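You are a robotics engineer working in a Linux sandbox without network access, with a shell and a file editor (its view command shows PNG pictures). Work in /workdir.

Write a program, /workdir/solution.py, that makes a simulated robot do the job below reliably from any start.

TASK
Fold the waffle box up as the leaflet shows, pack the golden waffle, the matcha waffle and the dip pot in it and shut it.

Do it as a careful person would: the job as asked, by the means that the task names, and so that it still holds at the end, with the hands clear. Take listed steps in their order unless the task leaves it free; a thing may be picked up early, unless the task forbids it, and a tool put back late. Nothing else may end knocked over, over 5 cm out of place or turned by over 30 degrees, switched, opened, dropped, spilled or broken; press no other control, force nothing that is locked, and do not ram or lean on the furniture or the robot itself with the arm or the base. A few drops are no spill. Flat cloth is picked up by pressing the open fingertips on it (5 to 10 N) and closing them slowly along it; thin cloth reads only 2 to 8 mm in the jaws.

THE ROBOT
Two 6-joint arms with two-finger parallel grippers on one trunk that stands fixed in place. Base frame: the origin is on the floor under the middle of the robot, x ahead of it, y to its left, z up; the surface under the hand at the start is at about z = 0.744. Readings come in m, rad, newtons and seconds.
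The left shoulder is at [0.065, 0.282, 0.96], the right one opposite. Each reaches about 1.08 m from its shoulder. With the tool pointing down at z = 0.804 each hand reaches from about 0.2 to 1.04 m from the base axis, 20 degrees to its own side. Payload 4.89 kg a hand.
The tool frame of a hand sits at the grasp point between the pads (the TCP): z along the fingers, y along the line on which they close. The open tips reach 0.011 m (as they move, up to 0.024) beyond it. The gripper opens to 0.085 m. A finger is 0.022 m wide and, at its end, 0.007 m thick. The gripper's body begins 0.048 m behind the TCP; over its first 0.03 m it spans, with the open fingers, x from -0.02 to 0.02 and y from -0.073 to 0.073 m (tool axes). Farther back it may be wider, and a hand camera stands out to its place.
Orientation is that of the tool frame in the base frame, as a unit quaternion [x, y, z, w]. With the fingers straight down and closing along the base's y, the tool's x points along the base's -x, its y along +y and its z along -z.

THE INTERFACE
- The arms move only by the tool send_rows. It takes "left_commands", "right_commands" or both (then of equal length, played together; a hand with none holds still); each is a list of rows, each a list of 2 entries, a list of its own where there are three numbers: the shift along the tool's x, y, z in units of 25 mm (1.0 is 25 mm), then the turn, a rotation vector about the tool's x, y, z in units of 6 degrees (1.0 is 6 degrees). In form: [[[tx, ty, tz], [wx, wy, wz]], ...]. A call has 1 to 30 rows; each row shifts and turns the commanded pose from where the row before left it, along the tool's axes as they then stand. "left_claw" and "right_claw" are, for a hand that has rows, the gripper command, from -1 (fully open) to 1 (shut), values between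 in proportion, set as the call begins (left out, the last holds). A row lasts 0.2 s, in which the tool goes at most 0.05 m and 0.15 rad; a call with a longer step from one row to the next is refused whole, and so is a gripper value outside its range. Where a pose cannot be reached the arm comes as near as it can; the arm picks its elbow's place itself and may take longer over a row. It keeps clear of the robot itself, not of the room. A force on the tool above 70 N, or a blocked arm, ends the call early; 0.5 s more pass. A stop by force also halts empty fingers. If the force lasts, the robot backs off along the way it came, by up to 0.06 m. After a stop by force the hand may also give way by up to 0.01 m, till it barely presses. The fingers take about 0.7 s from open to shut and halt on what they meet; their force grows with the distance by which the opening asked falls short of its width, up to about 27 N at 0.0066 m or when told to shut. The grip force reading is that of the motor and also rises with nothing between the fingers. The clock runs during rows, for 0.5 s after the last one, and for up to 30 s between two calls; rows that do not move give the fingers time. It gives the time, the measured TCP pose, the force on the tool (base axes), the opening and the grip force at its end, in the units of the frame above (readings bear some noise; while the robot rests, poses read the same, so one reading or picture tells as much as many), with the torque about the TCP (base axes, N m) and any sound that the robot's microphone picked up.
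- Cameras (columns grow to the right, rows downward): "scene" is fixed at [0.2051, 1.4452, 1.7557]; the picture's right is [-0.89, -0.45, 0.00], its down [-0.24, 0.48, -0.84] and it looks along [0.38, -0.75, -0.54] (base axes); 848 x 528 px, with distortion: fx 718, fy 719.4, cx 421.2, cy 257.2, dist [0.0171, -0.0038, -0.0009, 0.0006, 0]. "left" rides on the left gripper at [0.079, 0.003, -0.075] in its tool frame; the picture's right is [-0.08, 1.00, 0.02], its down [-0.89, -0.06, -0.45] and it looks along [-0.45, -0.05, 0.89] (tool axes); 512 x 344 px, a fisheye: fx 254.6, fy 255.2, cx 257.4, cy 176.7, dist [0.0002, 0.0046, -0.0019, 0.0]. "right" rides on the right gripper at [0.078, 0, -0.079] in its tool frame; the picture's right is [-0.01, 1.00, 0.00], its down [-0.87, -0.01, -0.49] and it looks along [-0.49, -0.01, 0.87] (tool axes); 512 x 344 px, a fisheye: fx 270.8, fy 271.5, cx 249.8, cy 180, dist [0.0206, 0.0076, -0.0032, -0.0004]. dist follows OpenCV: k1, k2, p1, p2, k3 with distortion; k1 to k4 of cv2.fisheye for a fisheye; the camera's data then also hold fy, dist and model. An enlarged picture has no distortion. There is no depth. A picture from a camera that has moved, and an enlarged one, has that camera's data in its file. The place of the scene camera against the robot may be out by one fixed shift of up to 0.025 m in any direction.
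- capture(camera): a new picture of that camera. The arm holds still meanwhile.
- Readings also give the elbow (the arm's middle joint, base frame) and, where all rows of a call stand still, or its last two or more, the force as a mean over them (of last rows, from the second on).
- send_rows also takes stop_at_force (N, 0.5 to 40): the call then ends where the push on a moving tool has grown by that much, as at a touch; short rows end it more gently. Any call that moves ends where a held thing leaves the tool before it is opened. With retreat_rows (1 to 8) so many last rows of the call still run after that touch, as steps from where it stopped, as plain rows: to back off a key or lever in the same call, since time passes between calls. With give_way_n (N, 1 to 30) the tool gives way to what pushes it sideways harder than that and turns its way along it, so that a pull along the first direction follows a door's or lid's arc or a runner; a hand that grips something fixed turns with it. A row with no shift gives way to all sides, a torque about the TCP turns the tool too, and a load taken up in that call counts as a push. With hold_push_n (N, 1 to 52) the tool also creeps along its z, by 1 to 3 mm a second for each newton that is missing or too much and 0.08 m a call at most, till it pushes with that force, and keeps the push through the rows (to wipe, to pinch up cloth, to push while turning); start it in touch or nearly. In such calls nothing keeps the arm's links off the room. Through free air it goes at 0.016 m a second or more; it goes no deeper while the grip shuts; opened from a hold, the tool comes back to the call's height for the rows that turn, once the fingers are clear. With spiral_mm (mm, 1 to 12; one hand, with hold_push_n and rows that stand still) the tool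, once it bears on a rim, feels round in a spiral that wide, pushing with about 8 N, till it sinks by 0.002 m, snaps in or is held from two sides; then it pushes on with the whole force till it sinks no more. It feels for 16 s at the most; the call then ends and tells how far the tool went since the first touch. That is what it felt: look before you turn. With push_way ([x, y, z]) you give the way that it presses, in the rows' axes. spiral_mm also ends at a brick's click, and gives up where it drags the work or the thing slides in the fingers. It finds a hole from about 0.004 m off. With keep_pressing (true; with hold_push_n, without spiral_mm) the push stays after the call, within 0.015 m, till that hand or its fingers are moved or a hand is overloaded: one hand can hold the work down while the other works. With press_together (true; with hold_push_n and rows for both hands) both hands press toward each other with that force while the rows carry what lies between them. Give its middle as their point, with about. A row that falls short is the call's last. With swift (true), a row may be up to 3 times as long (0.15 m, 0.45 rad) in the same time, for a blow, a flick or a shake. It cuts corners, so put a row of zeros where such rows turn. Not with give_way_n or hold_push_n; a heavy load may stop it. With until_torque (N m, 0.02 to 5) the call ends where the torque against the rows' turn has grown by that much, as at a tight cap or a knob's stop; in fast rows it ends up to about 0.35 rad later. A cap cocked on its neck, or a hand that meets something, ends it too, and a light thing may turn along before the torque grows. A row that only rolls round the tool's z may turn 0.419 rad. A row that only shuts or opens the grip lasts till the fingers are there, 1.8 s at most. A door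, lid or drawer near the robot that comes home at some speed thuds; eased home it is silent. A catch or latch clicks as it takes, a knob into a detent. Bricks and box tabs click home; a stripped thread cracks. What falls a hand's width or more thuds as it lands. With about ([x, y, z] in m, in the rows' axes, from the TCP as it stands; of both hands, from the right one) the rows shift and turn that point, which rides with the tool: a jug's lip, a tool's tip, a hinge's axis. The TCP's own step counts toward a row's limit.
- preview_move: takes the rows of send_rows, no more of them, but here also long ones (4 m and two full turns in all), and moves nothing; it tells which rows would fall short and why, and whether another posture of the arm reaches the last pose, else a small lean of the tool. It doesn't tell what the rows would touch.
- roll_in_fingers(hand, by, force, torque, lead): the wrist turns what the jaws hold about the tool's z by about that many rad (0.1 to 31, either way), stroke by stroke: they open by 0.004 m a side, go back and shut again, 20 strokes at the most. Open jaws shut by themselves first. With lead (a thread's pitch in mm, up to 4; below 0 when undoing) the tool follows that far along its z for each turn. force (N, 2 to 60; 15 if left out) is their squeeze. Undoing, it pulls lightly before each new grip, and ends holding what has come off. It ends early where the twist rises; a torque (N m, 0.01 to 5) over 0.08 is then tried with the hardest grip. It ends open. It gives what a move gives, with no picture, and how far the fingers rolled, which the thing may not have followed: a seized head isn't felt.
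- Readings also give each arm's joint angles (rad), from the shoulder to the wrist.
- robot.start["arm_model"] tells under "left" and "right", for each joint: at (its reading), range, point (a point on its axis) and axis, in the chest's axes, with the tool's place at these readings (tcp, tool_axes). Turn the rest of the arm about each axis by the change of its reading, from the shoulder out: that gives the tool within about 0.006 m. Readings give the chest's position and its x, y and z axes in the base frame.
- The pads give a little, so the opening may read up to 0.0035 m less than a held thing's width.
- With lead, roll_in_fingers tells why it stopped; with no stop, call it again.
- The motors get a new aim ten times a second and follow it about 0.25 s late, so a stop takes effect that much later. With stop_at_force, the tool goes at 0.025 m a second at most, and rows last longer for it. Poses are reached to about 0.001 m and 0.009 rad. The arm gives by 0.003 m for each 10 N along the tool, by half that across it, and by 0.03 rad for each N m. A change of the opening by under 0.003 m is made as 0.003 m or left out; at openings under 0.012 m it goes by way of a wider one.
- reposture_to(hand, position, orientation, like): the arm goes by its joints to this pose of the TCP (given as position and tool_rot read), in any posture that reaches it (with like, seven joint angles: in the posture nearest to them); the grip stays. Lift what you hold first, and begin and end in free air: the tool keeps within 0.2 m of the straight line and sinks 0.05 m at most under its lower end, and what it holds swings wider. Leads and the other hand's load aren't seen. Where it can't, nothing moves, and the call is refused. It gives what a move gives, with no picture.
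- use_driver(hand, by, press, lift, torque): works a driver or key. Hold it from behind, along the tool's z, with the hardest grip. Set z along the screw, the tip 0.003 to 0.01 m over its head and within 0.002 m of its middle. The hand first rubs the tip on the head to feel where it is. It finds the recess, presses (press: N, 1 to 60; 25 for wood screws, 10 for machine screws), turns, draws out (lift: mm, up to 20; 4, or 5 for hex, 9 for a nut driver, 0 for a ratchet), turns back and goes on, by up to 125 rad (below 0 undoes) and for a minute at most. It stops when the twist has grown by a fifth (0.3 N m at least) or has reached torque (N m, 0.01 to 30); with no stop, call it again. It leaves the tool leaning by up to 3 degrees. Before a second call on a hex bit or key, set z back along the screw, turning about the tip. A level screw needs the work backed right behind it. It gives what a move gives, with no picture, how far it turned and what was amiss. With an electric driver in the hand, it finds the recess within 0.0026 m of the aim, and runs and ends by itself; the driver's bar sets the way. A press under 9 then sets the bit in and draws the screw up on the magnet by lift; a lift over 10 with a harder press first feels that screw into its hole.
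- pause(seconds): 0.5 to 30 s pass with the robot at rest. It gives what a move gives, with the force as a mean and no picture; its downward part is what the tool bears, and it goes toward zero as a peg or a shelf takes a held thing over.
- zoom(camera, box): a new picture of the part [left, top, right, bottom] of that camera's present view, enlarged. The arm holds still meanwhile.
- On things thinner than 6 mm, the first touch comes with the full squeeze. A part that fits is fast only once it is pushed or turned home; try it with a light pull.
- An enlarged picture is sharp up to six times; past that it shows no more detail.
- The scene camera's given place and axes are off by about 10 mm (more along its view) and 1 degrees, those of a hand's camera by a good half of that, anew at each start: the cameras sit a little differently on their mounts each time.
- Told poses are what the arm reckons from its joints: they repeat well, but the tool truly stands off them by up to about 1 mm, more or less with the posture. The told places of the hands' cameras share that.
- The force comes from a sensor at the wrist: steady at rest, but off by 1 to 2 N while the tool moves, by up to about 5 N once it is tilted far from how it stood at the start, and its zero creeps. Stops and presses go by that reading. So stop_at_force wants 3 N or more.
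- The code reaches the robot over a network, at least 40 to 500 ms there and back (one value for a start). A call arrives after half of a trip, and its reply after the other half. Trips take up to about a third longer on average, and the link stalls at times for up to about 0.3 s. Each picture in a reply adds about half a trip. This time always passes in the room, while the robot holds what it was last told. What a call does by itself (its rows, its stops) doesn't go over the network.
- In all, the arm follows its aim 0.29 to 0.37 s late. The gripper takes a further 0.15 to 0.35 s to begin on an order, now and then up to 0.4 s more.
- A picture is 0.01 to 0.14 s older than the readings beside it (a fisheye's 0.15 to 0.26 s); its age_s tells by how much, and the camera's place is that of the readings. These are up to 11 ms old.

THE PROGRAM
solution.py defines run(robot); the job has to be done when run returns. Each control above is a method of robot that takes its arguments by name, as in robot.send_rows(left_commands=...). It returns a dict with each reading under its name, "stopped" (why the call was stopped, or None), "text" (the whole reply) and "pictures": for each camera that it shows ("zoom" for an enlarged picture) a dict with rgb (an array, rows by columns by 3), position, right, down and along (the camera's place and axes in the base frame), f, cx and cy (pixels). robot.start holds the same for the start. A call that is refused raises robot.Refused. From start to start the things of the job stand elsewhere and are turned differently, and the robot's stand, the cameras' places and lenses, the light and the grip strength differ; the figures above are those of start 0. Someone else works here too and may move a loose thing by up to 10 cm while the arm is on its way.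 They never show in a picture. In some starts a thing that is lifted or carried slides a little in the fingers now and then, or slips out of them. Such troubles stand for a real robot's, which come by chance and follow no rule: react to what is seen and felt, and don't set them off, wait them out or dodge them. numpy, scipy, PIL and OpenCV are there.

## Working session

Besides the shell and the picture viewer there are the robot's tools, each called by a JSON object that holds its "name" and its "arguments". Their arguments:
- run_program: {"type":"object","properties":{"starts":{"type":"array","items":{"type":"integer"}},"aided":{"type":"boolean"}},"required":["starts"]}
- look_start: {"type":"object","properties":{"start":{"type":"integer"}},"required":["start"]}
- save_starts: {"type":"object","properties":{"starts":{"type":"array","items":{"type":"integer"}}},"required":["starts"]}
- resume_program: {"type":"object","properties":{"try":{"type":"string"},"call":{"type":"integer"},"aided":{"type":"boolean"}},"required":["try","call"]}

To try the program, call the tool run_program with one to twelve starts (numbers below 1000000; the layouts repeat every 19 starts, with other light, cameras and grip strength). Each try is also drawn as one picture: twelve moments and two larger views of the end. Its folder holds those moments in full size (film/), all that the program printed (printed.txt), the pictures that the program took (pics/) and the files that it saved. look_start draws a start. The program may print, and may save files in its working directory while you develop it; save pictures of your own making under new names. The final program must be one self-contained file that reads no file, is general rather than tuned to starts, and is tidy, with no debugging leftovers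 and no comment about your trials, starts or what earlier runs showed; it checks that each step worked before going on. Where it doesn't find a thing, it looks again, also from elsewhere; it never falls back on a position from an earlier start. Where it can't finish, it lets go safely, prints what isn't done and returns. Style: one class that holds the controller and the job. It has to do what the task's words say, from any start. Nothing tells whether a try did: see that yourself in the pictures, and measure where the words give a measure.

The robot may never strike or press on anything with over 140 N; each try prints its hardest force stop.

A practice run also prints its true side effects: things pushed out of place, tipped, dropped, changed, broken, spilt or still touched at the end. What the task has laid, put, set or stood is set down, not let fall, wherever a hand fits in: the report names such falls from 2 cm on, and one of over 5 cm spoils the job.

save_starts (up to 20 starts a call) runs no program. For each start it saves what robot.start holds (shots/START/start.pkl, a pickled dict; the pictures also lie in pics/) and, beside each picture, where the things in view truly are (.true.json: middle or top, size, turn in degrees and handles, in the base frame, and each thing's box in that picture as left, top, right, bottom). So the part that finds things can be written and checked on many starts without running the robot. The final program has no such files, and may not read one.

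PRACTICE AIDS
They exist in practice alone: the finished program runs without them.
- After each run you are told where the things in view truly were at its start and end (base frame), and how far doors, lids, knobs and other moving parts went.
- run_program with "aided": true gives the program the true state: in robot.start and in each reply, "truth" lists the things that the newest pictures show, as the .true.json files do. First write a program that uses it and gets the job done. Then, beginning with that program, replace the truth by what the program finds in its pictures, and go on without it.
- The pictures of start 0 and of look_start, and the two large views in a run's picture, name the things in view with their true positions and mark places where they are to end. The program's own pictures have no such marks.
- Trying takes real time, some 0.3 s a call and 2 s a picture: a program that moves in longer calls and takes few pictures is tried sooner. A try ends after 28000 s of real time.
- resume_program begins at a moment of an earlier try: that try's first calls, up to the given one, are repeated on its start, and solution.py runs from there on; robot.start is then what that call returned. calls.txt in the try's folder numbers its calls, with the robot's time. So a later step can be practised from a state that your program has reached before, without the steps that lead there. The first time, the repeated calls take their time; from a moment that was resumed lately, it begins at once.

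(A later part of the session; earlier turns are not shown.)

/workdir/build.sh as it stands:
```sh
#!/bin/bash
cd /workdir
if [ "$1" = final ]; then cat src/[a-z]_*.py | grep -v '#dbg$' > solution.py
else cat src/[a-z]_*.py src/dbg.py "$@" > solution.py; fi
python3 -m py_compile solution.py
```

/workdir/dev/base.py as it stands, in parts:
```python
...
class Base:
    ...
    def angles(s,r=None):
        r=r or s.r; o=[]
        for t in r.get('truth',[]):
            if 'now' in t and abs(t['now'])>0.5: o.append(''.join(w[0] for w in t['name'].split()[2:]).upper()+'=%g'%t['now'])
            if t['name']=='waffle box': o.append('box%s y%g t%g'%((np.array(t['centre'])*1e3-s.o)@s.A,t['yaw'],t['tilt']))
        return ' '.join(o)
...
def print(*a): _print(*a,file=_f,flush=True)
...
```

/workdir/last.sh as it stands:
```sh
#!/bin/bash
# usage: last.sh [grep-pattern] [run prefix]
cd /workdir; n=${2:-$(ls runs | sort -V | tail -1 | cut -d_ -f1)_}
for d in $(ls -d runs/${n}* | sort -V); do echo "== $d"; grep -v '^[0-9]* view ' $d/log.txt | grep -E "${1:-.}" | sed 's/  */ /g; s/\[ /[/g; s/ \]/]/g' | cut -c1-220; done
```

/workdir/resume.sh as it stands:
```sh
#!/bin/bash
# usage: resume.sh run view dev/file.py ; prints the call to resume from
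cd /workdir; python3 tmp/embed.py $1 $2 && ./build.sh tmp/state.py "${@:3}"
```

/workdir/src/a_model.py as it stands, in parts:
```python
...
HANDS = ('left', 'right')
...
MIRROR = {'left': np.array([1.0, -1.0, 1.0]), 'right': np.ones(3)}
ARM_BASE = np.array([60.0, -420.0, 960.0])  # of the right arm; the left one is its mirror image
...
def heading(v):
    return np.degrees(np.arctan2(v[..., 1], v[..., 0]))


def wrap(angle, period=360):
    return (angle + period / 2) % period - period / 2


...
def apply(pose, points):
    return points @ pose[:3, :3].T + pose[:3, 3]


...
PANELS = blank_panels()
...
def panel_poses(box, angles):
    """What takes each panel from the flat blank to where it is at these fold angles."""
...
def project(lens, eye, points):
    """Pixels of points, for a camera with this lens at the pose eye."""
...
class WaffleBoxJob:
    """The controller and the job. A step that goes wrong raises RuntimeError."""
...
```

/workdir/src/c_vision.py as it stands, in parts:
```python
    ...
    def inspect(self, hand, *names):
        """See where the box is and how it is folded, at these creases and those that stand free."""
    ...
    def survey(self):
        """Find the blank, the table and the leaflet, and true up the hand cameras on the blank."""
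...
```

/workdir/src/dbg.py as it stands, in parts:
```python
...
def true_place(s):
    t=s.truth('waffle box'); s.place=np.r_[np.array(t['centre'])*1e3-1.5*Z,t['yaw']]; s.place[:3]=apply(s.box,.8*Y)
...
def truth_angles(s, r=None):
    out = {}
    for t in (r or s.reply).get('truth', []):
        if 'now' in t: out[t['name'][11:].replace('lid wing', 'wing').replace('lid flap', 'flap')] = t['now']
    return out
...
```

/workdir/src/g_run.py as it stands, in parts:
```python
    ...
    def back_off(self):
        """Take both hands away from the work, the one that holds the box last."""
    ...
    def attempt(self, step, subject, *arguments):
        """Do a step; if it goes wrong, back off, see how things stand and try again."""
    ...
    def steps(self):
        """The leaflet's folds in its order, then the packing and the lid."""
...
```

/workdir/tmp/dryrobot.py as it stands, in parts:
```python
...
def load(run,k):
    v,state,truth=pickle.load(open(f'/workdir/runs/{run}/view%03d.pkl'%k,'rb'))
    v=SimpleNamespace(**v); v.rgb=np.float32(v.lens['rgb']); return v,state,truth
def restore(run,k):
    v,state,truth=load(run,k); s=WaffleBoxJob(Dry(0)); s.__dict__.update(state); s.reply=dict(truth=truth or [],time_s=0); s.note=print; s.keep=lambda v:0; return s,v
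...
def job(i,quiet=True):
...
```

```bash
cd /workdir && cat tmp/t8.py tmp/dryrobot.py tmp/t6.py tmp/embed.py tmp/sub.py; nproc; ls runs | tail -30
```

```text
# dry test of packing + closing from tmp/folded<i>.pkl
exec(open('/workdir/tmp/dryrobot.py').read())
import re
J=WaffleBoxJob
J.force=lambda s,h: 10*Z
J.fit_box=J.match_box=lambda s,*a,**k: 1
J.check=lambda s,h,n,*a: s.inspect(h)
J.trace=J.log=lambda *a:0
J.grip_force=lambda s,h:3
J.food_shift=lambda *a:np.zeros(3)
def spot(s,view,name,lift=0):
    f=s.real[name]
    if lift: f=s.lastpacked[name]; return SimpleNamespace(name=name,size=f.size,place=np.r_[apply(s.box,f.place[:3]),f.place[3]+s.place[3]])
    if s.in_sight(view,f.place[None,:3])[0]: return SimpleNamespace(name=name,size=f.size,place=f.place)
J.spot_food=spot
fp=J.find_packed
def find_packed(s,h,f): s.lastpacked={f.name:f}; fp(s,h,f)
J.find_packed=find_packed
ca=J.carry
def carry(s,f,a,b):
    out.append('lean%.0f'%np.degrees(np.arccos(-a.pose[2,2])))
    ca(s,f,a,b); s.real[f.name]=SimpleNamespace(size=f.size,place=np.r_[b.frame[:3,3],heading(b.frame[:,0])])
J.carry=carry
ro=J.route
def route(s,*a):
    r=ro(s,*a)
    if s.carried: out.append('h%.0f'%(r[0][:,2,3].max()-s.place[2])+' OFF'*int(apply(inv(level(s.corner)),r[0][:,:3,3])[:,0].min()<20))
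    return r
J.route=route
tw=J.turn_waffle
def turn_waffle(s,f):
    tw(s,f); F=s.turned; s.real[f.name]=SimpleNamespace(size=f.size,place=np.r_[F[:3,3],heading(F[:,0])]); out.append('by%.0f'%wrap(heading(F[:,0])-f.place[3]))
J.turn_waffle=turn_waffle
for i in map(int,sys.argv[1:]):
    s=job(i); out=[]; t0=time.time(); s.real=dict(s.foods)
    st,r=pickle.load(open('folded%d.pkl'%i,'rb')); s.__dict__.update(st); s.robot.r=r; s.holder=None; t1=r['time_s']
    s.note=lambda *a: a[0].startswith(('pressed','found','packed','  at','touch')) or out.append(' '.join(map(str,a)))
    for f,*a in s.steps()[12:]:
        out.append('|'+f.__name__[:4])
        try: f(*a)
        except (RuntimeError,KeyError) as e: out.append('FAIL '+str(e)); s.carried=None
    txt=' '.join(out).replace('team ','').replace(' room ',':').replace(' cost ','/').replace('left','L').replace('right','R').replace(' hold 0','').replace('direct ','').replace(' pick ',',').replace(' put ',',').replace(' 45,45,45 lean0','')
    print(i,'%.0fs sim %.0f'%(time.time()-t0,s.reply['time_s']-t1),re.sub(r' hold \d+','*',txt),flush=True)
import os,sys,pickle,json,time,types
os.chdir('/workdir/tmp'); exec(open('/workdir/solution.py').read())
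class Dry:
    class Refused(Exception): pass
    def __init__(s,i):
        s.start=pickle.load(open(f'/workdir/shots/{i}/start.pkl','rb'))
        T={}
        for c in ['scene','left','right']:
            for t in json.load(open(f'/workdir/shots/{i}/pics/000_{c}.true.json'))['things']: T[t['name']]=t
        s.start['truth']=list(T.values()); s.r=dict(s.start); s.r['text']=''; s.r['stopped']=None; s.calls=0
    def send_rows(s,**k):
        r=dict(s.r); s.calls+=1
        for h in HANDS:
            if h+'_commands' in k:
                p=np.array(r[h+'_position']); R=Rotation.from_quat(r[h+'_tool_rot'])
                for t,w in k[h+'_commands']:
                    assert norm(t)<=2 and norm(w)*6<=8.59
                    p=p+R.apply(t)*.025; R=R*Rotation.from_rotvec(np.radians(6)*np.array(w))
                r[h+'_position']=p; r[h+'_tool_rot']=R.as_quat(); n=len(k[h+'_commands'])
                if h+'_claw' in k: r[h+'_gripper_width']=(1-k[h+'_claw'])*.0425
        r['time_s']+=n*.2+.8; s.r=r; return r
    def pause(s,seconds): s.r['time_s']+=seconds; return s.r
    def capture(s,camera):
        p=dict(s.start['pictures'][camera])
        if camera!='scene':
            T=[rigid(r[camera+'_position'],Rotation.from_quat(r[camera+'_tool_rot']).as_matrix()) for r in (s.start,s.r)]; T=T[1]@inv(T[0])
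            p['position']=apply(T,np.array(p['position']))
            for k in ('right','down','along'): p[k]=T[:3,:3]@p[k]
        return {'pictures':{camera:p}}
def topmap(s,views,extra=()):
    g=s.table_grid(); acc=np.zeros(g.shape); n=np.zeros(g.shape[:2])+1e-6
    for v in views:
        m=s.in_sight(v,g); acc+=sample(v.rgb,project(v.lens,v.eye,g))*m[...,None]; n+=m
    im=np.uint8(np.clip(acc/n[...,None]*1.2,0,255))[:,:,::-1].copy()
    def poly(P,c,cl=False): cv2.polylines(im,[np.int32((P[:,:2]-g[0,0,:2])/4*16)],cl,c,1,cv2.LINE_AA,4)
    if s.corner is not None: poly(apply(level(s.corner),vec((600,0,0),(0,0,0),(0,1200,0))),(0,0,255))
    if s.leaflet is not None: poly(apply(level(s.leaflet),vec((60,210,0),(0,210,0),(0,-210,0),(60,-210,0))),(255,0,0))
    for f in s.foods.values(): poly(apply(level(f.place),vec((1,1,0),(1,-1,0),(-1,-1,0),(-1,1,0))*f.size/2),(255,255,0),True)
    for pl in extra:
        for p in PANELS.values(): poly(apply(level(pl),p.corners),(0,255,0),True)
    return im.transpose(1,0,2)[::-1,::-1][40:280,30:460].copy()
def mosaic(ims,c,name='m0.png'):
    ims=list(ims)
    while len(ims)%c: ims.append(ims[0]*0)
    cv2.imwrite(name,np.vstack([np.hstack(ims[k:k+c]) for k in range(0,len(ims),c)]))
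def load(run,k):
    v,state,truth=pickle.load(open(f'/workdir/runs/{run}/view%03d.pkl'%k,'rb'))
    v=SimpleNamespace(**v); v.rgb=np.float32(v.lens['rgb']); return v,state,truth
def restore(run,k):
    v,state,truth=load(run,k); s=WaffleBoxJob(Dry(0)); s.__dict__.update(state); s.reply=dict(truth=truth or [],time_s=0); s.note=print; s.keep=lambda v:0; return s,v
ROOMS=pickle.load(open('/workdir/tmp/rooms.pkl','rb'))
def job(i,quiet=True):
    s=WaffleBoxJob(Dry(i)); s.keep=lambda v:0; s.note=(lambda *a:0) if quiet else print
    for h in HANDS: s.view(h)
    s.place,s.corner,s.leaflet=[np.array(a,float) for a in ROOMS[i%19]]
    t=s.truth('waffle box'); s.place=np.r_[np.array(t['centre'])*1e3-1.5*Z,t['yaw']]
    for n in FOODS:
        t=s.truth(n)
        if t: s.foods[n]=SimpleNamespace(name=n,place=vec(t['centre'][0]*1e3,t['centre'][1]*1e3,s.place[2],t['yaw']),size=np.array(t['size'])*1e3)
    return s
def sketch(s,extra=(),text='',arms=()):
    im=np.full((250,380,3),40,np.uint8)
    px=lambda P:np.int32(np.c_[(950-P[:,1])/4.5,(1300-P[:,0])/4.5]*16)
    def poly(P,c,cl=False): cv2.polylines(im,[px(P)],cl,c,1,cv2.LINE_AA,4)
    poly(apply(level(s.corner),vec((700,0,0),(0,0,0),(0,1200,0),(700,1200,0))),(0,0,255),True)
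    poly(apply(level(s.leaflet),vec((150,210,0),(0,210,0),(0,-210,0),(150,-210,0))),(255,255,255),True)
    for n,f in s.foods.items(): poly(apply(level(f.place),vec((1,1,0),(1,-1,0),(-1,-1,0),(-1,1,0))*f.size/2),{'g':(0,160,255),'m':(0,200,100),'d':(255,255,255)}[n[0]],True)
    for pl,c in [(s.place,(120,160,200))]+[(e,(0,255,0)) for e in extra]:
        for p in PANELS.values(): poly(apply(level(pl),p.corners),c,True)
    for a in arms:
        for c,r in zip(a.centres[0],a.radii): cv2.circle(im,tuple(int(v) for v in px(c[None])[0]),int(r/4.5*16),(255,200,100),1,cv2.LINE_AA,4)
    for h in HANDS: poly(ARM_BASE*MIRROR[h]+927*np.c_[cos(np.arange(-90,91,5)),sin(np.arange(-90,91,5)),np.zeros(37)],(90,90,90))
    cv2.putText(im,text,(3,243),0,.45,(255,255,255),1,cv2.LINE_AA); im[:,-1]=im[-1]=150
    return im
exec(open('/workdir/tmp/dryrobot.py').read())
J=WaffleBoxJob
J.force=lambda s,h: 40*Z
J.load=lambda s,w: vec(30,5)
J.fit_box=lambda s,*a,**k: 1
J.match_box=lambda s,*a,**k: 1
J.check=lambda s,h,n,*a: s.inspect(h)
J.trace=J.log=lambda *a:0
ims=[]
for i in map(int,sys.argv[1:]):
    s=job(i); out=[]; t0=time.time()
    s.note=lambda *a: a[0].startswith('pressed') or out.append(' '.join(map(str,a)))
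    s.move({hand: [rigid(Z * max(0, REST_HEIGHT - aim[2, 3])) @ aim] for hand, aim in s.aim.items()})
    p0=s.place.copy()
    for f,*a in s.steps()[:12]:
        out.append('|'+(''.join(w[0] for w in a[0].split()) if a and isinstance(a[0],str) else f.__name__[:5]))
        try: f(*a)
        except RuntimeError as e: out.append('FAIL '+str(e))
    txt=' '.join(out).replace('team ','').replace(' room ',':').replace(' cost ','/').replace('left','L').replace('right','R').replace(' hold 0','')
    import re; print(i,'%.0fs sim %.0f'%(time.time()-t0,s.reply['time_s']),re.sub(r' hold \d+','*',txt),flush=True)
    s.let_go(); s.back_off()
    pickle.dump(({k:v for k,v in s.__dict__.items() if k not in ('robot','note','keep')},s.robot.r),open('folded%d.pkl'%i,'wb'))
    p1=s.place; s.place=p0; ims.append(sketch(s,[p1],str(i)))
    cv2.imwrite('sk%d.png'%i,ims[-1])
import sys,pickle,base64,zlib,glob,numpy as np
run,k=sys.argv[1],int(sys.argv[2])
ld=lambda k:pickle.load(open(f'/workdir/runs/{run}/view%03d.pkl'%k,'rb'))
st=ld(k)[1]
start=run.split('start')[1].split('_')[0]; st['lens']={}
for f in sorted(glob.glob(f'/workdir/runs/*_start{start}/view00[12].pkl')):
    v=pickle.load(open(f,'rb'))[0]; st['lens'][v['camera']]={**v['lens'],'rgb':np.zeros_like(v['lens']['rgb'])}
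open('/workdir/tmp/state.py','w').write('STATE_=%r\n'%base64.b64encode(zlib.compress(pickle.dumps(st))).decode())
caps=[l.split()[0] for l in open(f'/workdir/runs/{run}/calls.txt') if 'capture' in l]
n=max(int(f[-7:-4]) for f in glob.glob(f'/workdir/runs/{run}/view*.pkl'))
print('resume',run,'call',caps[len(caps)-n+k-1])
def sub(p,*pairs):
    p='/workdir/'+p; s=open(p).read()
    for a,b in pairs:
        assert s.count(a)==1,(p,a,s.count(a))
        s=s.replace(a,b)
    open(p,'w').write(s)
def method(p,name,text):
    import re
    p='/workdir/'+p; s=open(p).read()
    m=re.search(r'(    @\w+\n)?    def %s\(.*?(?=\n    (def |@|# ---)|\Z)'%name,s,re.S)
    open(p,'w').write(s[:m.start()]+(text.strip('\n')+'\n' if text else '')+s[m.end()+(0 if text else 1):])
2
043_start21
043_start26
043_start37
044_start20
044_start26
044_start37
045_start4
045_start6
046_start25
047_start1
047_start2
048_start2
049_start1
049_start2
050_start1
050_start2
051_start2
052_start2
053_start2
054_start2
055_start2
056_start1
056_start10
056_start6
057_start10
057_start25
057_start6
058_start10
058_start25
058_start6
```

View /workdir/start0/pics/000_scene.png

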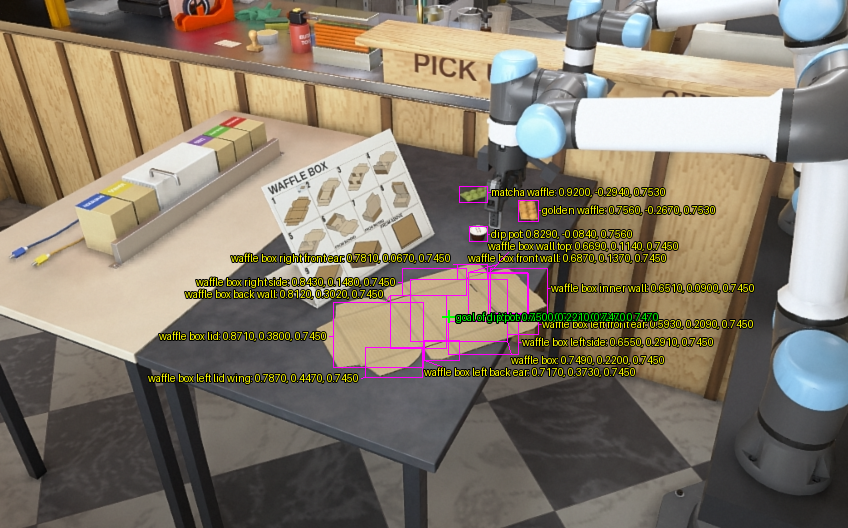

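```bash
cd /workdir && cat >> src/g_run.py <<'EOF'

    def run(self):
        """Do the job and leave the hands clear; tell what isn't done, if anything."""
        undone = None
        try:
            self.survey()
            undone = self.steps()
            while undone:
                self.attempt(*undone[0])
                del undone[0]
        except RuntimeError as error:
            words = [f"{step.__name__.replace('_', ' ')} ({', '.join(np.ravel(subject))})" for step, subject, *_ in undone or ()]
            print(f"Gave up because {error}. Not done: {'; '.join(words) or 'the whole job'}.")
        self.back_off()


def run(robot):
    WaffleBoxJob(robot).run()
EOF
cat > dev/x5.py <<'EOF'
def trial(s):
    s.run()
EOF
cat > dev/x7.py <<'EOF'
def trial(s):
    global VERBOSE; VERBOSE = True
    s.clicks = 2; s.carried = None; s.packed = {}
    for n, f in s.foods.items(): f.name = n
    for step in s.steps()[12:]:
        s.attempt(*step)
    s.back_off(); s.inspect('left')
EOF
ls runs/055_start2/view*.pkl | tail -1; ./resume.sh 055_start2 $(ls runs/055_start2/view*.pkl | tail -1 | sed 's/.*view0*//; s/.pkl//') dev/x7.py; tail -3 runs/055_start2/calls.txt
```

```text
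runs/055_start2/view048.pkl
resume 055_start2 call 429
427 1285.6 s send_rows
428 1287.1 s send_rows
429 1287.3 s capture
```

{"name": "resume_program", "arguments": {"try": "055_start2", "call": 429, "aided": true}}

```text
start 2: the program ran to its end; ended at 1584 s after 80 calls; force stops 0; side effects: none; picture: runs/059_start2/film.png
truly, at the start (base frame, m): waffle box middle [0.812, 0.155, 0.75], turned 7.0 degrees; golden waffle middle [1.043, 0.084, 0.758], turned -103.0 degrees; waffle box inside top [0.812, 0.157, 0.751], turned 7.0 degrees; matcha waffle middle [0.925, -0.134, 0.758], turned -170.0 degrees; dip pot middle [1.045, -0.147, 0.76], turned 116.0 degrees; waffle box left back ear middle [0.683, 0.243, 0.75], turned to 0.0 degrees (shut 90.0, open 0.0); waffle box left lid wing middle [0.681, 0.346, 0.75], turned to 0.0 degrees (shut 90.0, open 0.0); waffle box left side middle [0.695, 0.141, 0.75], turned to -0.0 degrees (shut 90.0, open 0.0); waffle box back wall middle [0.8, 0.258, 0.75], turned to -0.0 degrees (shut 90.0, open 0.0); waffle box lid middle [0.788, 0.355, 0.75], turned to 0.0 degrees (shut 90.0, open 0.0); waffle box lid flap middle [0.777, 0.448, 0.75], turned to 0.0 degrees (shut 90.0, open 0.0); waffle box left front ear middle [0.707, 0.039, 0.75], turned to -0.0 degrees (shut 90.0, open 0.0); waffle box right lid wing middle [0.894, 0.371, 0.75], turned to 0.0 degrees (shut 90.0, open 0.0); waffle box right back ear middle [0.917, 0.271, 0.75], turned to 0.0 degrees (shut 90.0, open 0.0); waffle box front wall middle [0.824, 0.053, 0.75], turned to -0.0 degrees (shut 90.0, open 0.0); waffle box right side middle [0.929, 0.169, 0.75], turned to -0.0 degrees (shut 90.0, open 0.0)
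truly, at the end (base frame, m): waffle box middle [0.731, 0.194, 0.75], turned 33.0 degrees; golden waffle middle [1.096, 0.073, 0.758], turned -106.0 degrees; waffle box inside top [0.73, 0.196, 0.751], turned 33.0 degrees; matcha waffle middle [0.925, -0.134, 0.758], turned -170.0 degrees; dip pot middle [1.045, -0.147, 0.76], turned 116.0 degrees; waffle box wall top middle [0.77, 0.132, 0.804], turned to 80.2 degrees (shut 90.0, open 0.0); waffle box front wall middle [0.772, 0.13, 0.777], turned to 89.5 degrees (shut 90.0, open 0.0); waffle box inner wall middle [0.768, 0.136, 0.778], turned to 99.0 degrees (shut 90.0, open 0.0); waffle box right side middle [0.808, 0.244, 0.777], turned to 89.3 degrees (shut 90.0, open 0.0); waffle box right back ear middle [0.742, 0.292, 0.777], turned to 84.1 degrees (shut 90.0, open 0.0); waffle box leaflet middle [1.14, 0.377, 0.881], turned -56.0 degrees; waffle box left side middle [0.653, 0.145, 0.777], turned to 88.8 degrees (shut 90.0, open 0.0); waffle box back wall middle [0.677, 0.278, 0.763], turned to 30.1 degrees (shut 90.0, open 0.0); waffle box left back ear middle [0.636, 0.225, 0.777], turned to 83.1 degrees (shut 90.0, open 0.0); waffle box right lid wing middle [0.71, 0.385, 0.836], turned to 96.3 degrees (shut 90.0, open 0.0); waffle box lid middle [0.633, 0.347, 0.818], turned to 5.2 degrees (shut 90.0, open 0.0)
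truly, parts that move: waffle box left back ear turns from 90 (shut) to 0 (open) degrees: 0 at the start, 0 to 90 on the way, 83.1 at the end; waffle box left lid wing turns from 90 (shut) to 0 (open) degrees: 0 at the start, 0 to 163.3 on the way, 94.6 at the end; waffle box left side turns from 90 (shut) to 0 (open) degrees: -0 at the start, -0 to 90 on the way, 88.8 at the end; waffle box back wall turns from 90 (shut) to 0 (open) degrees: -0 at the start, -0 to 90.5 on the way, 30.1 at the end; waffle box lid turns from 90 (shut) to 0 (open) degrees: 0 at the start, -0.3 to 5.6 on the way, 5.2 at the end; waffle box lid flap turns from 90 (shut) to 0 (open) degrees: 0 at the start, 0 to 114.2 on the way, 57.2 at the end; waffle box left front ear turns from 90 (shut) to 0 (open) degrees: -0 at the start, -0 to 90.1 on the way, 89.6 at the end; waffle box right lid wing turns from 90 (shut) to 0 (open) degrees: 0 at the start, 0 to 161.7 on the way, 96.3 at the end
```

```bash
cd /workdir; ./last.sh
```

```text
== runs/059_start2
1289 STEP pack golden waffle
1294 resync left [-0.2 -0.8 1.4] 0.005
1295 found [100.5 47.9 21.] g: true-est [-1. -0.4 -0.3] yaw -1 t0 [99 47 19]
1295 direct right -247 pick -247 put 45
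1295 turn left room 12 cost -1
1333 found [101. 48.3 21.] g: true-est [-0.8 0.6 -0.3] yaw -0 t0 [99 47 19]
1333 direct left -169 pick -169 put 45
1333 turn left room 3 cost 171
1372 resync left [-1.5 0. 0.4] 0.006
1374 found [100.7 48.4 21.] g: true-est [-0.2 0.5 -0.3] yaw -0 t0 [99 47 19]
1374 direct right -289 pick -289 put 45
1374 turn left room 3 cost 389
1411 found [100.4 47.8 21.] g: true-est [-0.3 -0.4 -0.3] yaw -0 t0 [99 47 19]
1411 direct right -367 pick -367 put 45
1411 TROUBLE no hand reaches the golden waffle
1411 STEP pack golden waffle
1424 resync left [2.3 0.3 2.4] 0.009
1430 resync left [-1.8 -2. -0.2] 0.012
1432 fit_box share 0.40 n 123 [730.2 198.4 748.3 33.1] true-est [-1.7 -4.1 0.2] yaw -0.1 t0 BW 38/30 L -6/5
1442 fit_box share 0.61 n 228 [728.8 198.9 748.3 32.6] true-est [-0.7 -5.3 0.2] yaw 0.4 t0 BW 36/30 L -2/5
1460 resync right [1.8 -0.6 1.6] 0.002
1478 found [100.6 49. 21.] g: true-est [-0.3 0.1 -0.3] yaw -1 t0 [99 47 19]
1478 direct right -371 pick -371 put 45
1478 TROUBLE no hand reaches the golden waffle
1478 STEP pack golden waffle
1498 fit_box share 0.52 n 123 [728.8 199. 748.3 32.6] true-est [-0.8 -5.4 0.2] yaw 0.4 t0 BW 36/30 L -2/5
1516 resync right [-1.2 -0.1 -1.] 0.004
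1528 resync left [1.3 1.6 0.1] 0.007
1530 found [101.3 48.9 21.] g: true-est [0.1 0.1 -0.3] yaw -1 t0 [99 47 19]
1530 direct right -371 pick -371 put 45
1530 TROUBLE no hand reaches the golden waffle
1530 STEP pack golden waffle
1545 resync left [1.3 0.3 1.7] 0.008
1551 resync left [0.4 1.3 -2.3] 0.009
1552 fit_box share 0.51 n 122 [728.6 199.4 748.3 32.6] true-est [-0.9 -5.8 0.2] yaw 0.4 t0 BW 36/30 L -1/5
1558 resync left [0.4 -1. 1.2] 0.012
1582 resync left [-1.2 -1.5 0.8] 0.006
1584 found [100.5 48.8 21.] g: true-est [-0.2 0.1 -0.3] yaw -1 t0 [99 47 19]
1584 direct right -370 pick -370 put 45
1584 TROUBLE no hand reaches the golden waffle
1584 EXC RuntimeError('no hand reaches the golden waffle') [('attempt', 1613), ('attempt', 1609), ('pack', 1469), ('bring_in_reach', 1438), ('turn_waffle', 1426)]
```

View /workdir/runs/059_start2/film.png

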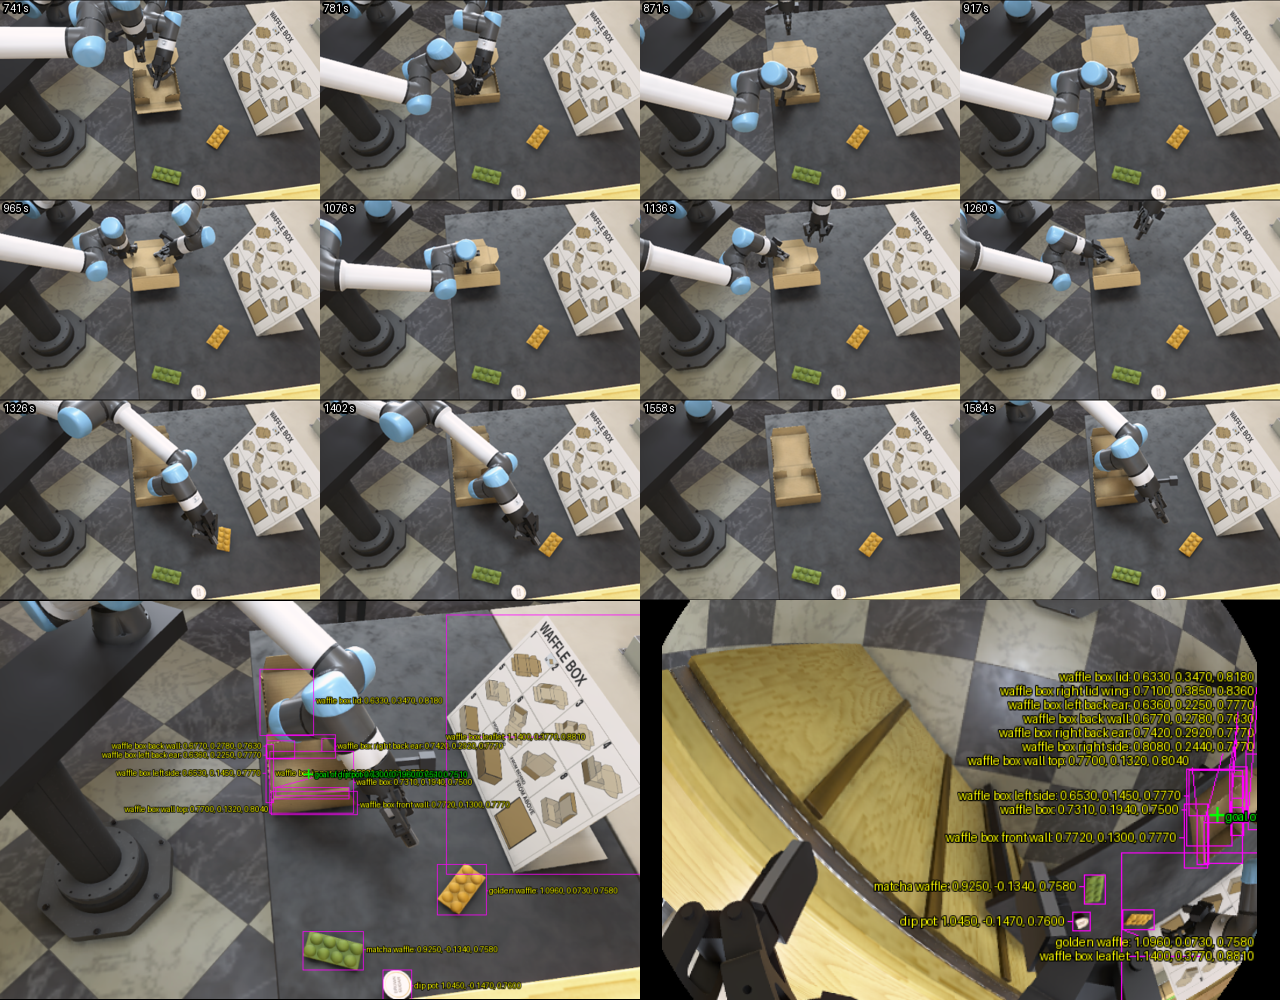

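```bash
cd /workdir
cat > tmp/t9.py <<'EOF'
exec(open('/workdir/tmp/dryrobot.py').read())
import glob
for f in sorted(glob.glob('/workdir/runs/059_start2/view*.pkl'))[:4]:
    v,st,tr=pickle.load(open(f,'rb'))
    print([(t['centre'],t['yaw']) for t in tr if t['name']=='golden waffle'])
for i in range(19):
    s=job(i); o=[]
    for n,f in s.foods.items():
        r=[]
        for h in HANDS:
            d=(f.place[:3]-ARM_BASE*MIRROR[h])[:2]
            r.append((norm(d),wrap(f.place[3]-heading(d),180),h[0]))
        if min(r)[0]>935: o.append(n[0]+' '+' '.join('%s %.0f/%.0f'%(h,a,b) for a,b,h in sorted(r) if a<1120))
    print(i,' | '.join(o))
EOF
python3 tmp/t9.py
```

```text
[([1.043, 0.084, 0.758], -103.0)]
[([1.066, 0.084, 0.758], -78.0)]
[([1.087, 0.078, 0.758], -119.0)]
[([1.096, 0.073, 0.758], -106.0)]
0 
1 
2 g l 1039/-84 r 1105/50 | d r 1022/-79
3 
4 
5 m r 998/-75
6 
7 d l 983/14 r 1011/-36
8 
9 g r 999/-88 l 1095/-41 | d l 971/67 r 1000/17
10 
11 d r 1015/-20
12 
13 
14 m r 966/-41 | d r 935/51 l 1053/-80
15 d r 951/83 l 1000/-47
16 
17 m r 1044/-29 l 1120/17
18 m l 1037/90
```

```bash
cd /workdir && grep -n "view\|fit_box" runs/059_start2/log.txt | head -20; tail -4 runs/055_start2/log.txt; ls tmp/*.py; grep -n "def overlay" -A12 tmp/*.py | head -40
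```

```text
3:1295 view 49 left
7:1333 view 50 left
12:1374 view 51 left
16:1411 view 52 left
23:1432 view 53 left
24:1432 fit_box share 0.40 n 123 [730.2 198.4 748.3  33.1] true-est [-1.7 -4.1  0.2] yaw -0.1 t0 BW 38/30 L -6/5
25:1442 view 54 left
26:1442 fit_box share 0.61 n 228 [728.8 198.9 748.3  32.6] true-est [-0.7 -5.3  0.2] yaw 0.4 t0 BW 36/30 L -2/5
28:1461 view 55 right
29:1478 view 56 left
34:1498 view 57 left
35:1498 fit_box share 0.52 n 123 [728.8 199.  748.3  32.6] true-est [-0.8 -5.4  0.2] yaw 0.4 t0 BW 36/30 L -2/5
36:1510 view 58 right
39:1530 view 59 left
46:1552 view 60 left
47:1552 fit_box share 0.51 n 122 [728.6 199.4 748.3  32.6] true-est [-0.9 -5.8  0.2] yaw 0.4 t0 BW 36/30 L -1/5
49:1565 view 61 right
51:1584 view 62 left
1278 resync right [-1.3  1.3  1.2] 0.006
1286 resync left [ 1.1  1.4 -1.9] 0.012
1287 view 48 left
1287 fit_box share 0.59 n 92 [729.9 196.9 748.3  32.5] true-est [-0.7 -3.   0.2] yaw 0.5 t0 BW 28/30 L 10/5
tmp/dryrobot.py
tmp/e1.py
tmp/embed.py
tmp/g.py
tmp/geo.py
tmp/lay.py
tmp/mont.py
tmp/p1.py
tmp/r.py
tmp/room.py
tmp/state.py
tmp/sub.py
tmp/t1.py
tmp/t2.py
tmp/t3.py
tmp/t4.py
tmp/t5.py
tmp/t6.py
tmp/t7.py
tmp/t8.py
tmp/t9.py
tmp/top.py
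tmp/v1.py
tmp/v2.py
```

```bash
cd /workdir && cat >> tmp/dryrobot.py <<'EOF'
def overlay(s,v,k=3,col=(0,255,0),im=None):
    if im is None: im=cv2.resize(np.uint8(np.clip(v.rgb*1.15,0,255))[...,::-1],None,fx=k,fy=k,interpolation=cv2.INTER_CUBIC)
    poses=panel_poses(s.box,s.angles)
    for n,p in PANELS.items():
        P=apply(poses[n],p.rim)
        for q in project(v.lens,v.eye,P): cv2.circle(im,tuple(np.int32(((q+.5)*k-.5)*16).tolist()),16,col,-1,cv2.LINE_AA,4)
    return im
def truly(s,truth):
    s.reply['truth']=truth; true_place(s); s.angles.update(truth_angles(s))
EOF
cat > tmp/v3.py <<'EOF'
exec(open('/workdir/tmp/dryrobot.py').read())
s,v=restore('059_start2',57)
im=overlay(s,v,col=(0,0,255))
truly(s,s.reply['truth']); print(s.angles)
im=overlay(s,v,im=im)
cv2.imwrite('m0.png',im)
EOF
python3 tmp/v3.py
```

```text
{'floor': 0, 'front wall': 89.5, 'wall top': 80.2, 'inner wall': 99.0, 'back wall': 30.1, 'lid': 5.2, 'flap': 57.2, 'left side': 88, 'left front ear': np.float64(87.00000000041429), 'left back ear': 83.1, 'left wing': 94.6, 'right side': 89.3, 'right front ear': 89.6, 'right back ear': 84.1, 'right wing': 96.3}
```

View /workdir/tmp/m0.png

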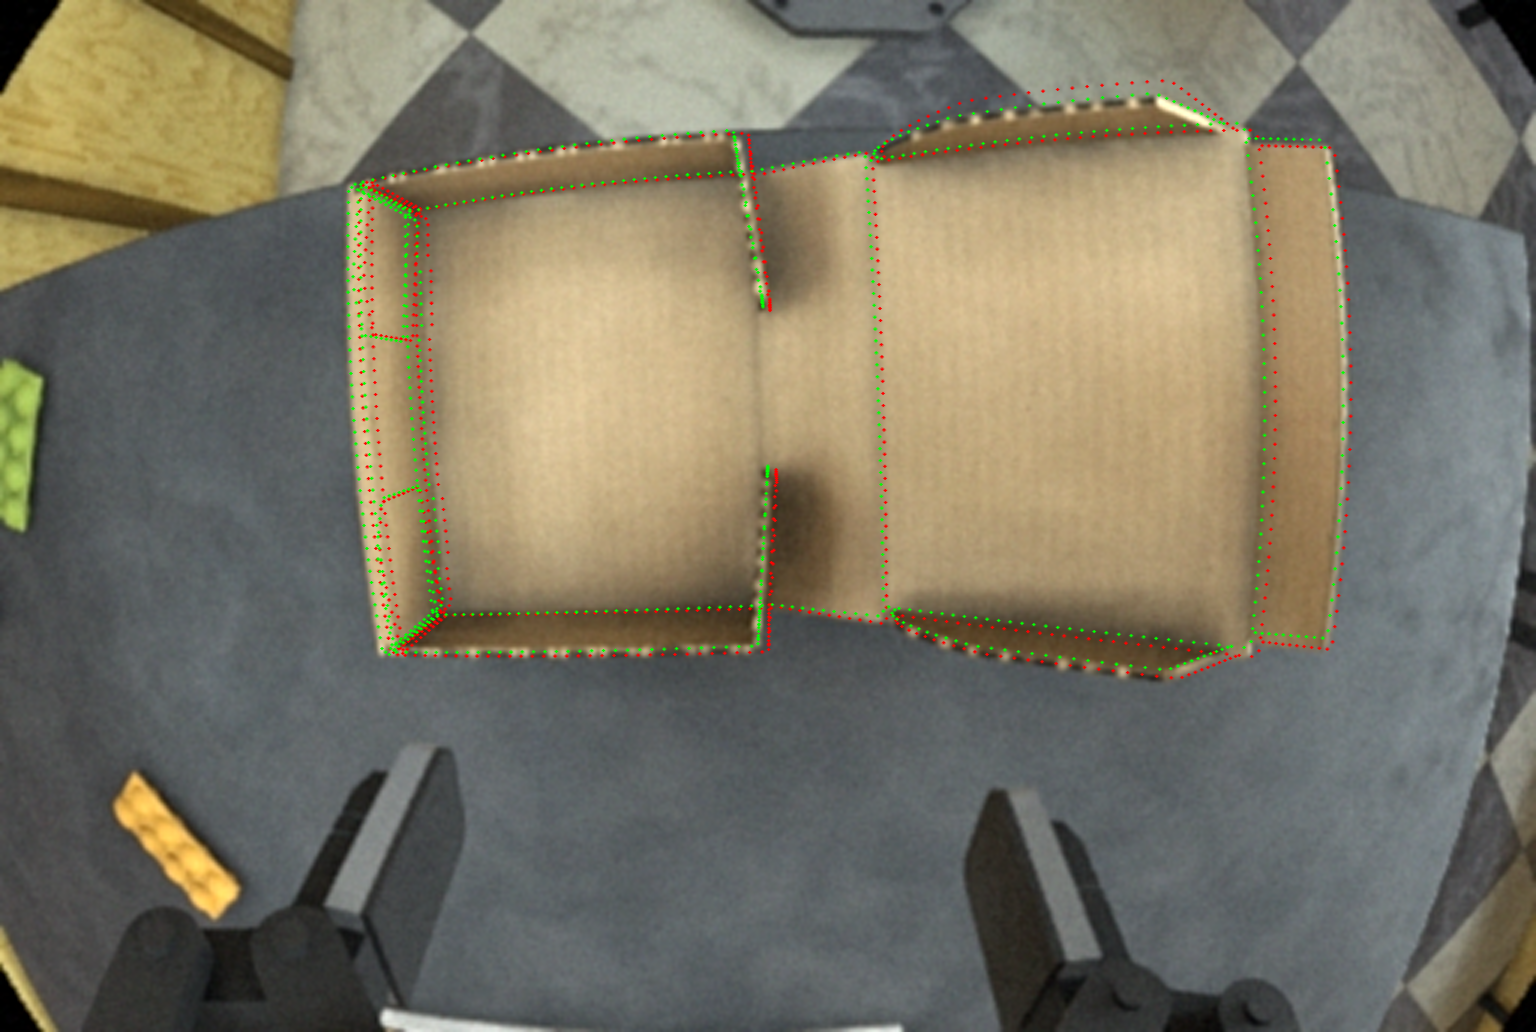

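```bash
cd /workdir && cat tmp/v2.py; for r in runs/04[7-9]* runs/05[0-9]*; do echo $r $(ls $r/view*.pkl 2>/dev/null | wc -l) $(grep -c fit_box $r/log.txt); done; grep -h "fit_box" runs/055_start2/log.txt runs/050_start1/log.txt | sed 's/  */ /g; s/\[[^]]*\]//' | cut -c1-120
```

```text
exec(open('/workdir/tmp/dryrobot.py').read())
FW=['front wall','wall top','inner wall']; BW=['back wall','lid','flap']
C1={18:['right side'],22:['left side'],24:['left back ear'],25:['right back ear'],27:['left front ear'],28:['right front ear'],29:FW,30:FW,32:BW,35:BW,36:BW,37:BW,39:BW+['right wing'],41:BW+['right wing'],43:BW+['right wing'],45:['right wing'],46:['left wing'],47:BW+['left wing'],49:['left wing'],51:['flap']}
C2={18:['left side'],22:['right side'],24:['right back ear'],26:['left back ear'],28:['right front ear'],32:['left front ear'],33:FW,35:FW,36:FW,38:FW,39:FW,41:FW}
run,C=(('050_start1',C1),('050_start2',C2))[int(sys.argv[1])]
rng=np.random.default_rng(0)
for k,names in C.items():
    out=[]
    for mode in (0,1):
        s,v=restore(run,k); s.note=lambda *a:0
        own=dict(s.angles); s.angles={**dict.fromkeys(PANELS,0),**own,'floor':0,**truth_angles(s)}
        for n in names: s.angles[n]=own.get(n,0) if mode==0 else 0
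        if mode: s.place=s.place+np.r_[rng.uniform(-70,70,2),0,rng.uniform(-15,15)]
        t=time.time(); s.match_box([v],names); sh=s.fit_box([v],names)
        e=s.box_error().replace('true-est','').replace(' t0','')
        out.append('%.2f %s %s %.1fs'%(sh,e,s.angle_error(names),time.time()-t))
    print(k,' || '.join(out))
runs/047_start1 4 2
runs/047_start2 2 0
runs/048_start2 0 0
runs/049_start1 22 10
runs/049_start2 16 4
runs/050_start1 51 38
runs/050_start2 42 30
runs/051_start2 0 0
runs/052_start2 8 8
runs/053_start2 33 33
runs/054_start2 0 0
runs/055_start2 15 15
runs/056_start1 8 0
runs/056_start10 11 0
runs/056_start6 11 0
runs/057_start10 2 0
runs/057_start25 2 0
runs/057_start6 2 0
runs/058_start10 2 0
runs/058_start25 2 0
runs/058_start6 2 0
runs/059_start2 14 4
818 fit_box share 0.74 n 204  true-est [0.6 0.8 0.2] yaw 0.3 t0 FW 87/90
865 fit_box share 0.81 n 188  true-est [-1.4 -0.7 0.2] yaw 0.2 t0 
901 fit_box share 0.81 n 187  true-est [-0.6 -0.4 0.2] yaw 0.2 t0 BW 27/26 L 3/4
952 fit_box share 0.62 n 133  true-est [ 0.1 12.8 41.2] yaw 0.3 t30 F 28/?
1008 fit_box share 0.51 n 138  true-est [-0. 10.6 41.2] yaw 0.3 t30 F 30/? LW 109/98
1014 fit_box share 0.52 n 353  true-est [-1.6 11.2 41.2] yaw 0.1 t30 F 28/? LW 87/98
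1061 fit_box share 0.73 n 168  true-est [-1.4 11.6 45.2] yaw 0.3 t33 F 34/?
1068 fit_box share 0.74 n 308  true-est [-1.4 11.6 45.2] yaw 0.3 t33 F 34/?
1096 fit_box share 0.72 n 156  true-est [-0.6 -0.7 0.2] yaw 0.3 t0 BW 30/30 L 7/6 RW 2/0
1128 fit_box share 0.80 n 117  true-est [-1. 11.9 45.2] yaw 0.4 t33 F 30/?
1181 fit_box share 0.63 n 95  true-est [-1.3 12. 45.2] yaw 0.4 t33 F 30/? RW 97/96
1223 fit_box share 0.69 n 144  true-est [-1.3 11.5 44.2] yaw 0.5 t33 F 35/?
1232 fit_box share 0.59 n 280  true-est [-1.4 11.4 44.2] yaw 0.4 t33 F 35/?
1260 fit_box share 0.59 n 140  true-est [-1.2 8.7 44.2] yaw 0.4 t33 F 33/? F 61/58
1287 fit_box share 0.59 n 92  true-est [-0.7 -3. 0.2] yaw 0.5 t0 BW 28/30 L 10/5
29 fit_box share 0.88 n 1158 rms 0.19  true-est [-1. -0.4 -4.7] yaw -0.0 t0
57 fit_box share 0.86 n 2229 rms 0.25  true-est [ 0.3 -1.1 0.2] yaw 0.2 t0
88 fit_box share 0.83 n 2853 rms 0.27  true-est [ 0.4 -1.2 -0.7] yaw 0.2 t0
119 fit_box share 0.80 n 3362 rms 0.30  true-est [ 0.3 -1.1 -0.8] yaw 0.2 t0
154 fit_box share 0.82 n 194 rms 0.21  true-est [ 0.9 -0.8 -0.8] yaw 0.2 t0
213 fit_box share 0.89 n 142 rms 0.26  true-est [-0.3 -1.1 -0.8] yaw 0.2 t0
242 fit_box share 0.80 n 195 rms 0.22  true-est [ 0.8 -1.2 -0.8] yaw 0.1 t0
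268 fit_box share 0.67 n 161 rms 0.22  true-est [-0.3 0.3 -0.8] yaw -0.4 t0
293 fit_box share 0.77 n 160 rms 0.28  true-est [ 0.2 0.4 -0.8] yaw -0.4 t0
353 fit_box share 0.75 n 120 rms 0.37  true-est [ 0.5 0. -0.8] yaw -0.3 t0
391 fit_box share 0.57 n 112 rms 0.41  true-est [ 3.6 -0. -0.8] yaw 0.4 t0
424 fit_box share 0.46 n 110 rms 0.92  true-est [ 6.4 -0.4 -0.8] yaw 1.1 t0
461 fit_box share 0.52 n 139 rms 0.99  true-est [ 6.5 -1.5 -0.8] yaw 2.0 t0
507 fit_box share 0.71 n 135 rms 0.39  true-est [-0.2 -0.7 -0.8] yaw 0.5 t0
539 fit_box share 0.69 n 133 rms 0.36  true-est [-0.3 -1.2 -0.8] yaw 0.5 t0
574 fit_box share 0.77 n 143 rms 0.26  true-est [-0.2 -0.2 -0.8] yaw 0.5 t0
600 fit_box share 0.60 n 116 rms 0.42  true-est [ 0.2 -0.4 -0.8] yaw 0.5 t0
646 fit_box share 0.86 n 98 rms 0.18  true-est [ 0.6 -0.4 -0.8] yaw 0.1 t0
684 fit_box share 0.67 n 121 rms 0.29  true-est [ 0.5 -0.7 -0.8] yaw 0.2 t0
716 fit_box share 0.23 n 51 rms 0.33  true-est [-1.7 2.7 -0.8] yaw 0.5 t0
728 fit_box share 0.50 n 108 rms 0.60  true-est [-0.3 -1.1 -0.8] yaw 0.5 t0
748 fit_box share 0.50 n 100 rms 0.52  true-est [ 0.9 -2.6 -0.8] yaw 0.5 t0
777 fit_box share 0.67 n 126 rms 0.43  true-est [ 2.1 0.9 -0.8] yaw 0.8 t0
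804 fit_box share 0.29 n 76 rms 1.46  true-est [ 5.6 -9.2 -0.8] yaw 3.1 t0
832 fit_box share 0.24 n 50 rms 0.88  true-est [ 1.9 -15.8 -0.8] yaw 0.6 t0
868 fit_box share 0.52 n 101 rms 0.37  true-est [-0. -4.4 7.2] yaw 0.1 t4
910 fit_box share 0.30 n 88 rms 0.91  true-est [ 1.6 -0.1 -0.8] yaw -0.6 t0
945 fit_box share 0.43 n 105 rms 0.65  true-est [ 0.9 -3.3 7.2] yaw 0.4 t5
1013 fit_box share 0.45 n 93 rms 0.33  true-est [ 1. -1.9 7.2] yaw -0.2 t5
1052 fit_box share 0.10 n 29 rms 1.75  true-est [-3. -3.3 -0.8] yaw -0.8 t0
1079 fit_box share 0.49 n 95 rms 0.53  true-est [ 1.5 -2.2 9.2] yaw 0.1 t6
1129 fit_box share 0.47 n 80 rms 0.45  true-est [ 0.1 -2.4 8.2] yaw -0.6 t6
1178 fit_box share 0.49 n 78 rms 0.22  true-est [ 0.4 -3.2 8.2] yaw -0.3 t6
1198 fit_box share 0.27 n 65 rms 1.02  true-est [-5.9 0.9 -0.8] yaw 2.4 t0
1222 fit_box share 0.58 n 96 rms 0.19  true-est [0.7 0.3 9.2] yaw 0.2 t6
1271 fit_box share 0.68 n 78 rms 0.13  true-est [ 0.8 -0.6 9.2] yaw 0.2 t6
1311 fit_box share 0.51 n 97 rms 0.23  true-est [ 0.2 -0.6 10.2] yaw 0.3 t7
1344 fit_box share 0.43 n 86 rms 0.76  true-est [-0.4 -2.9 10.2] yaw 0.1 t7
```

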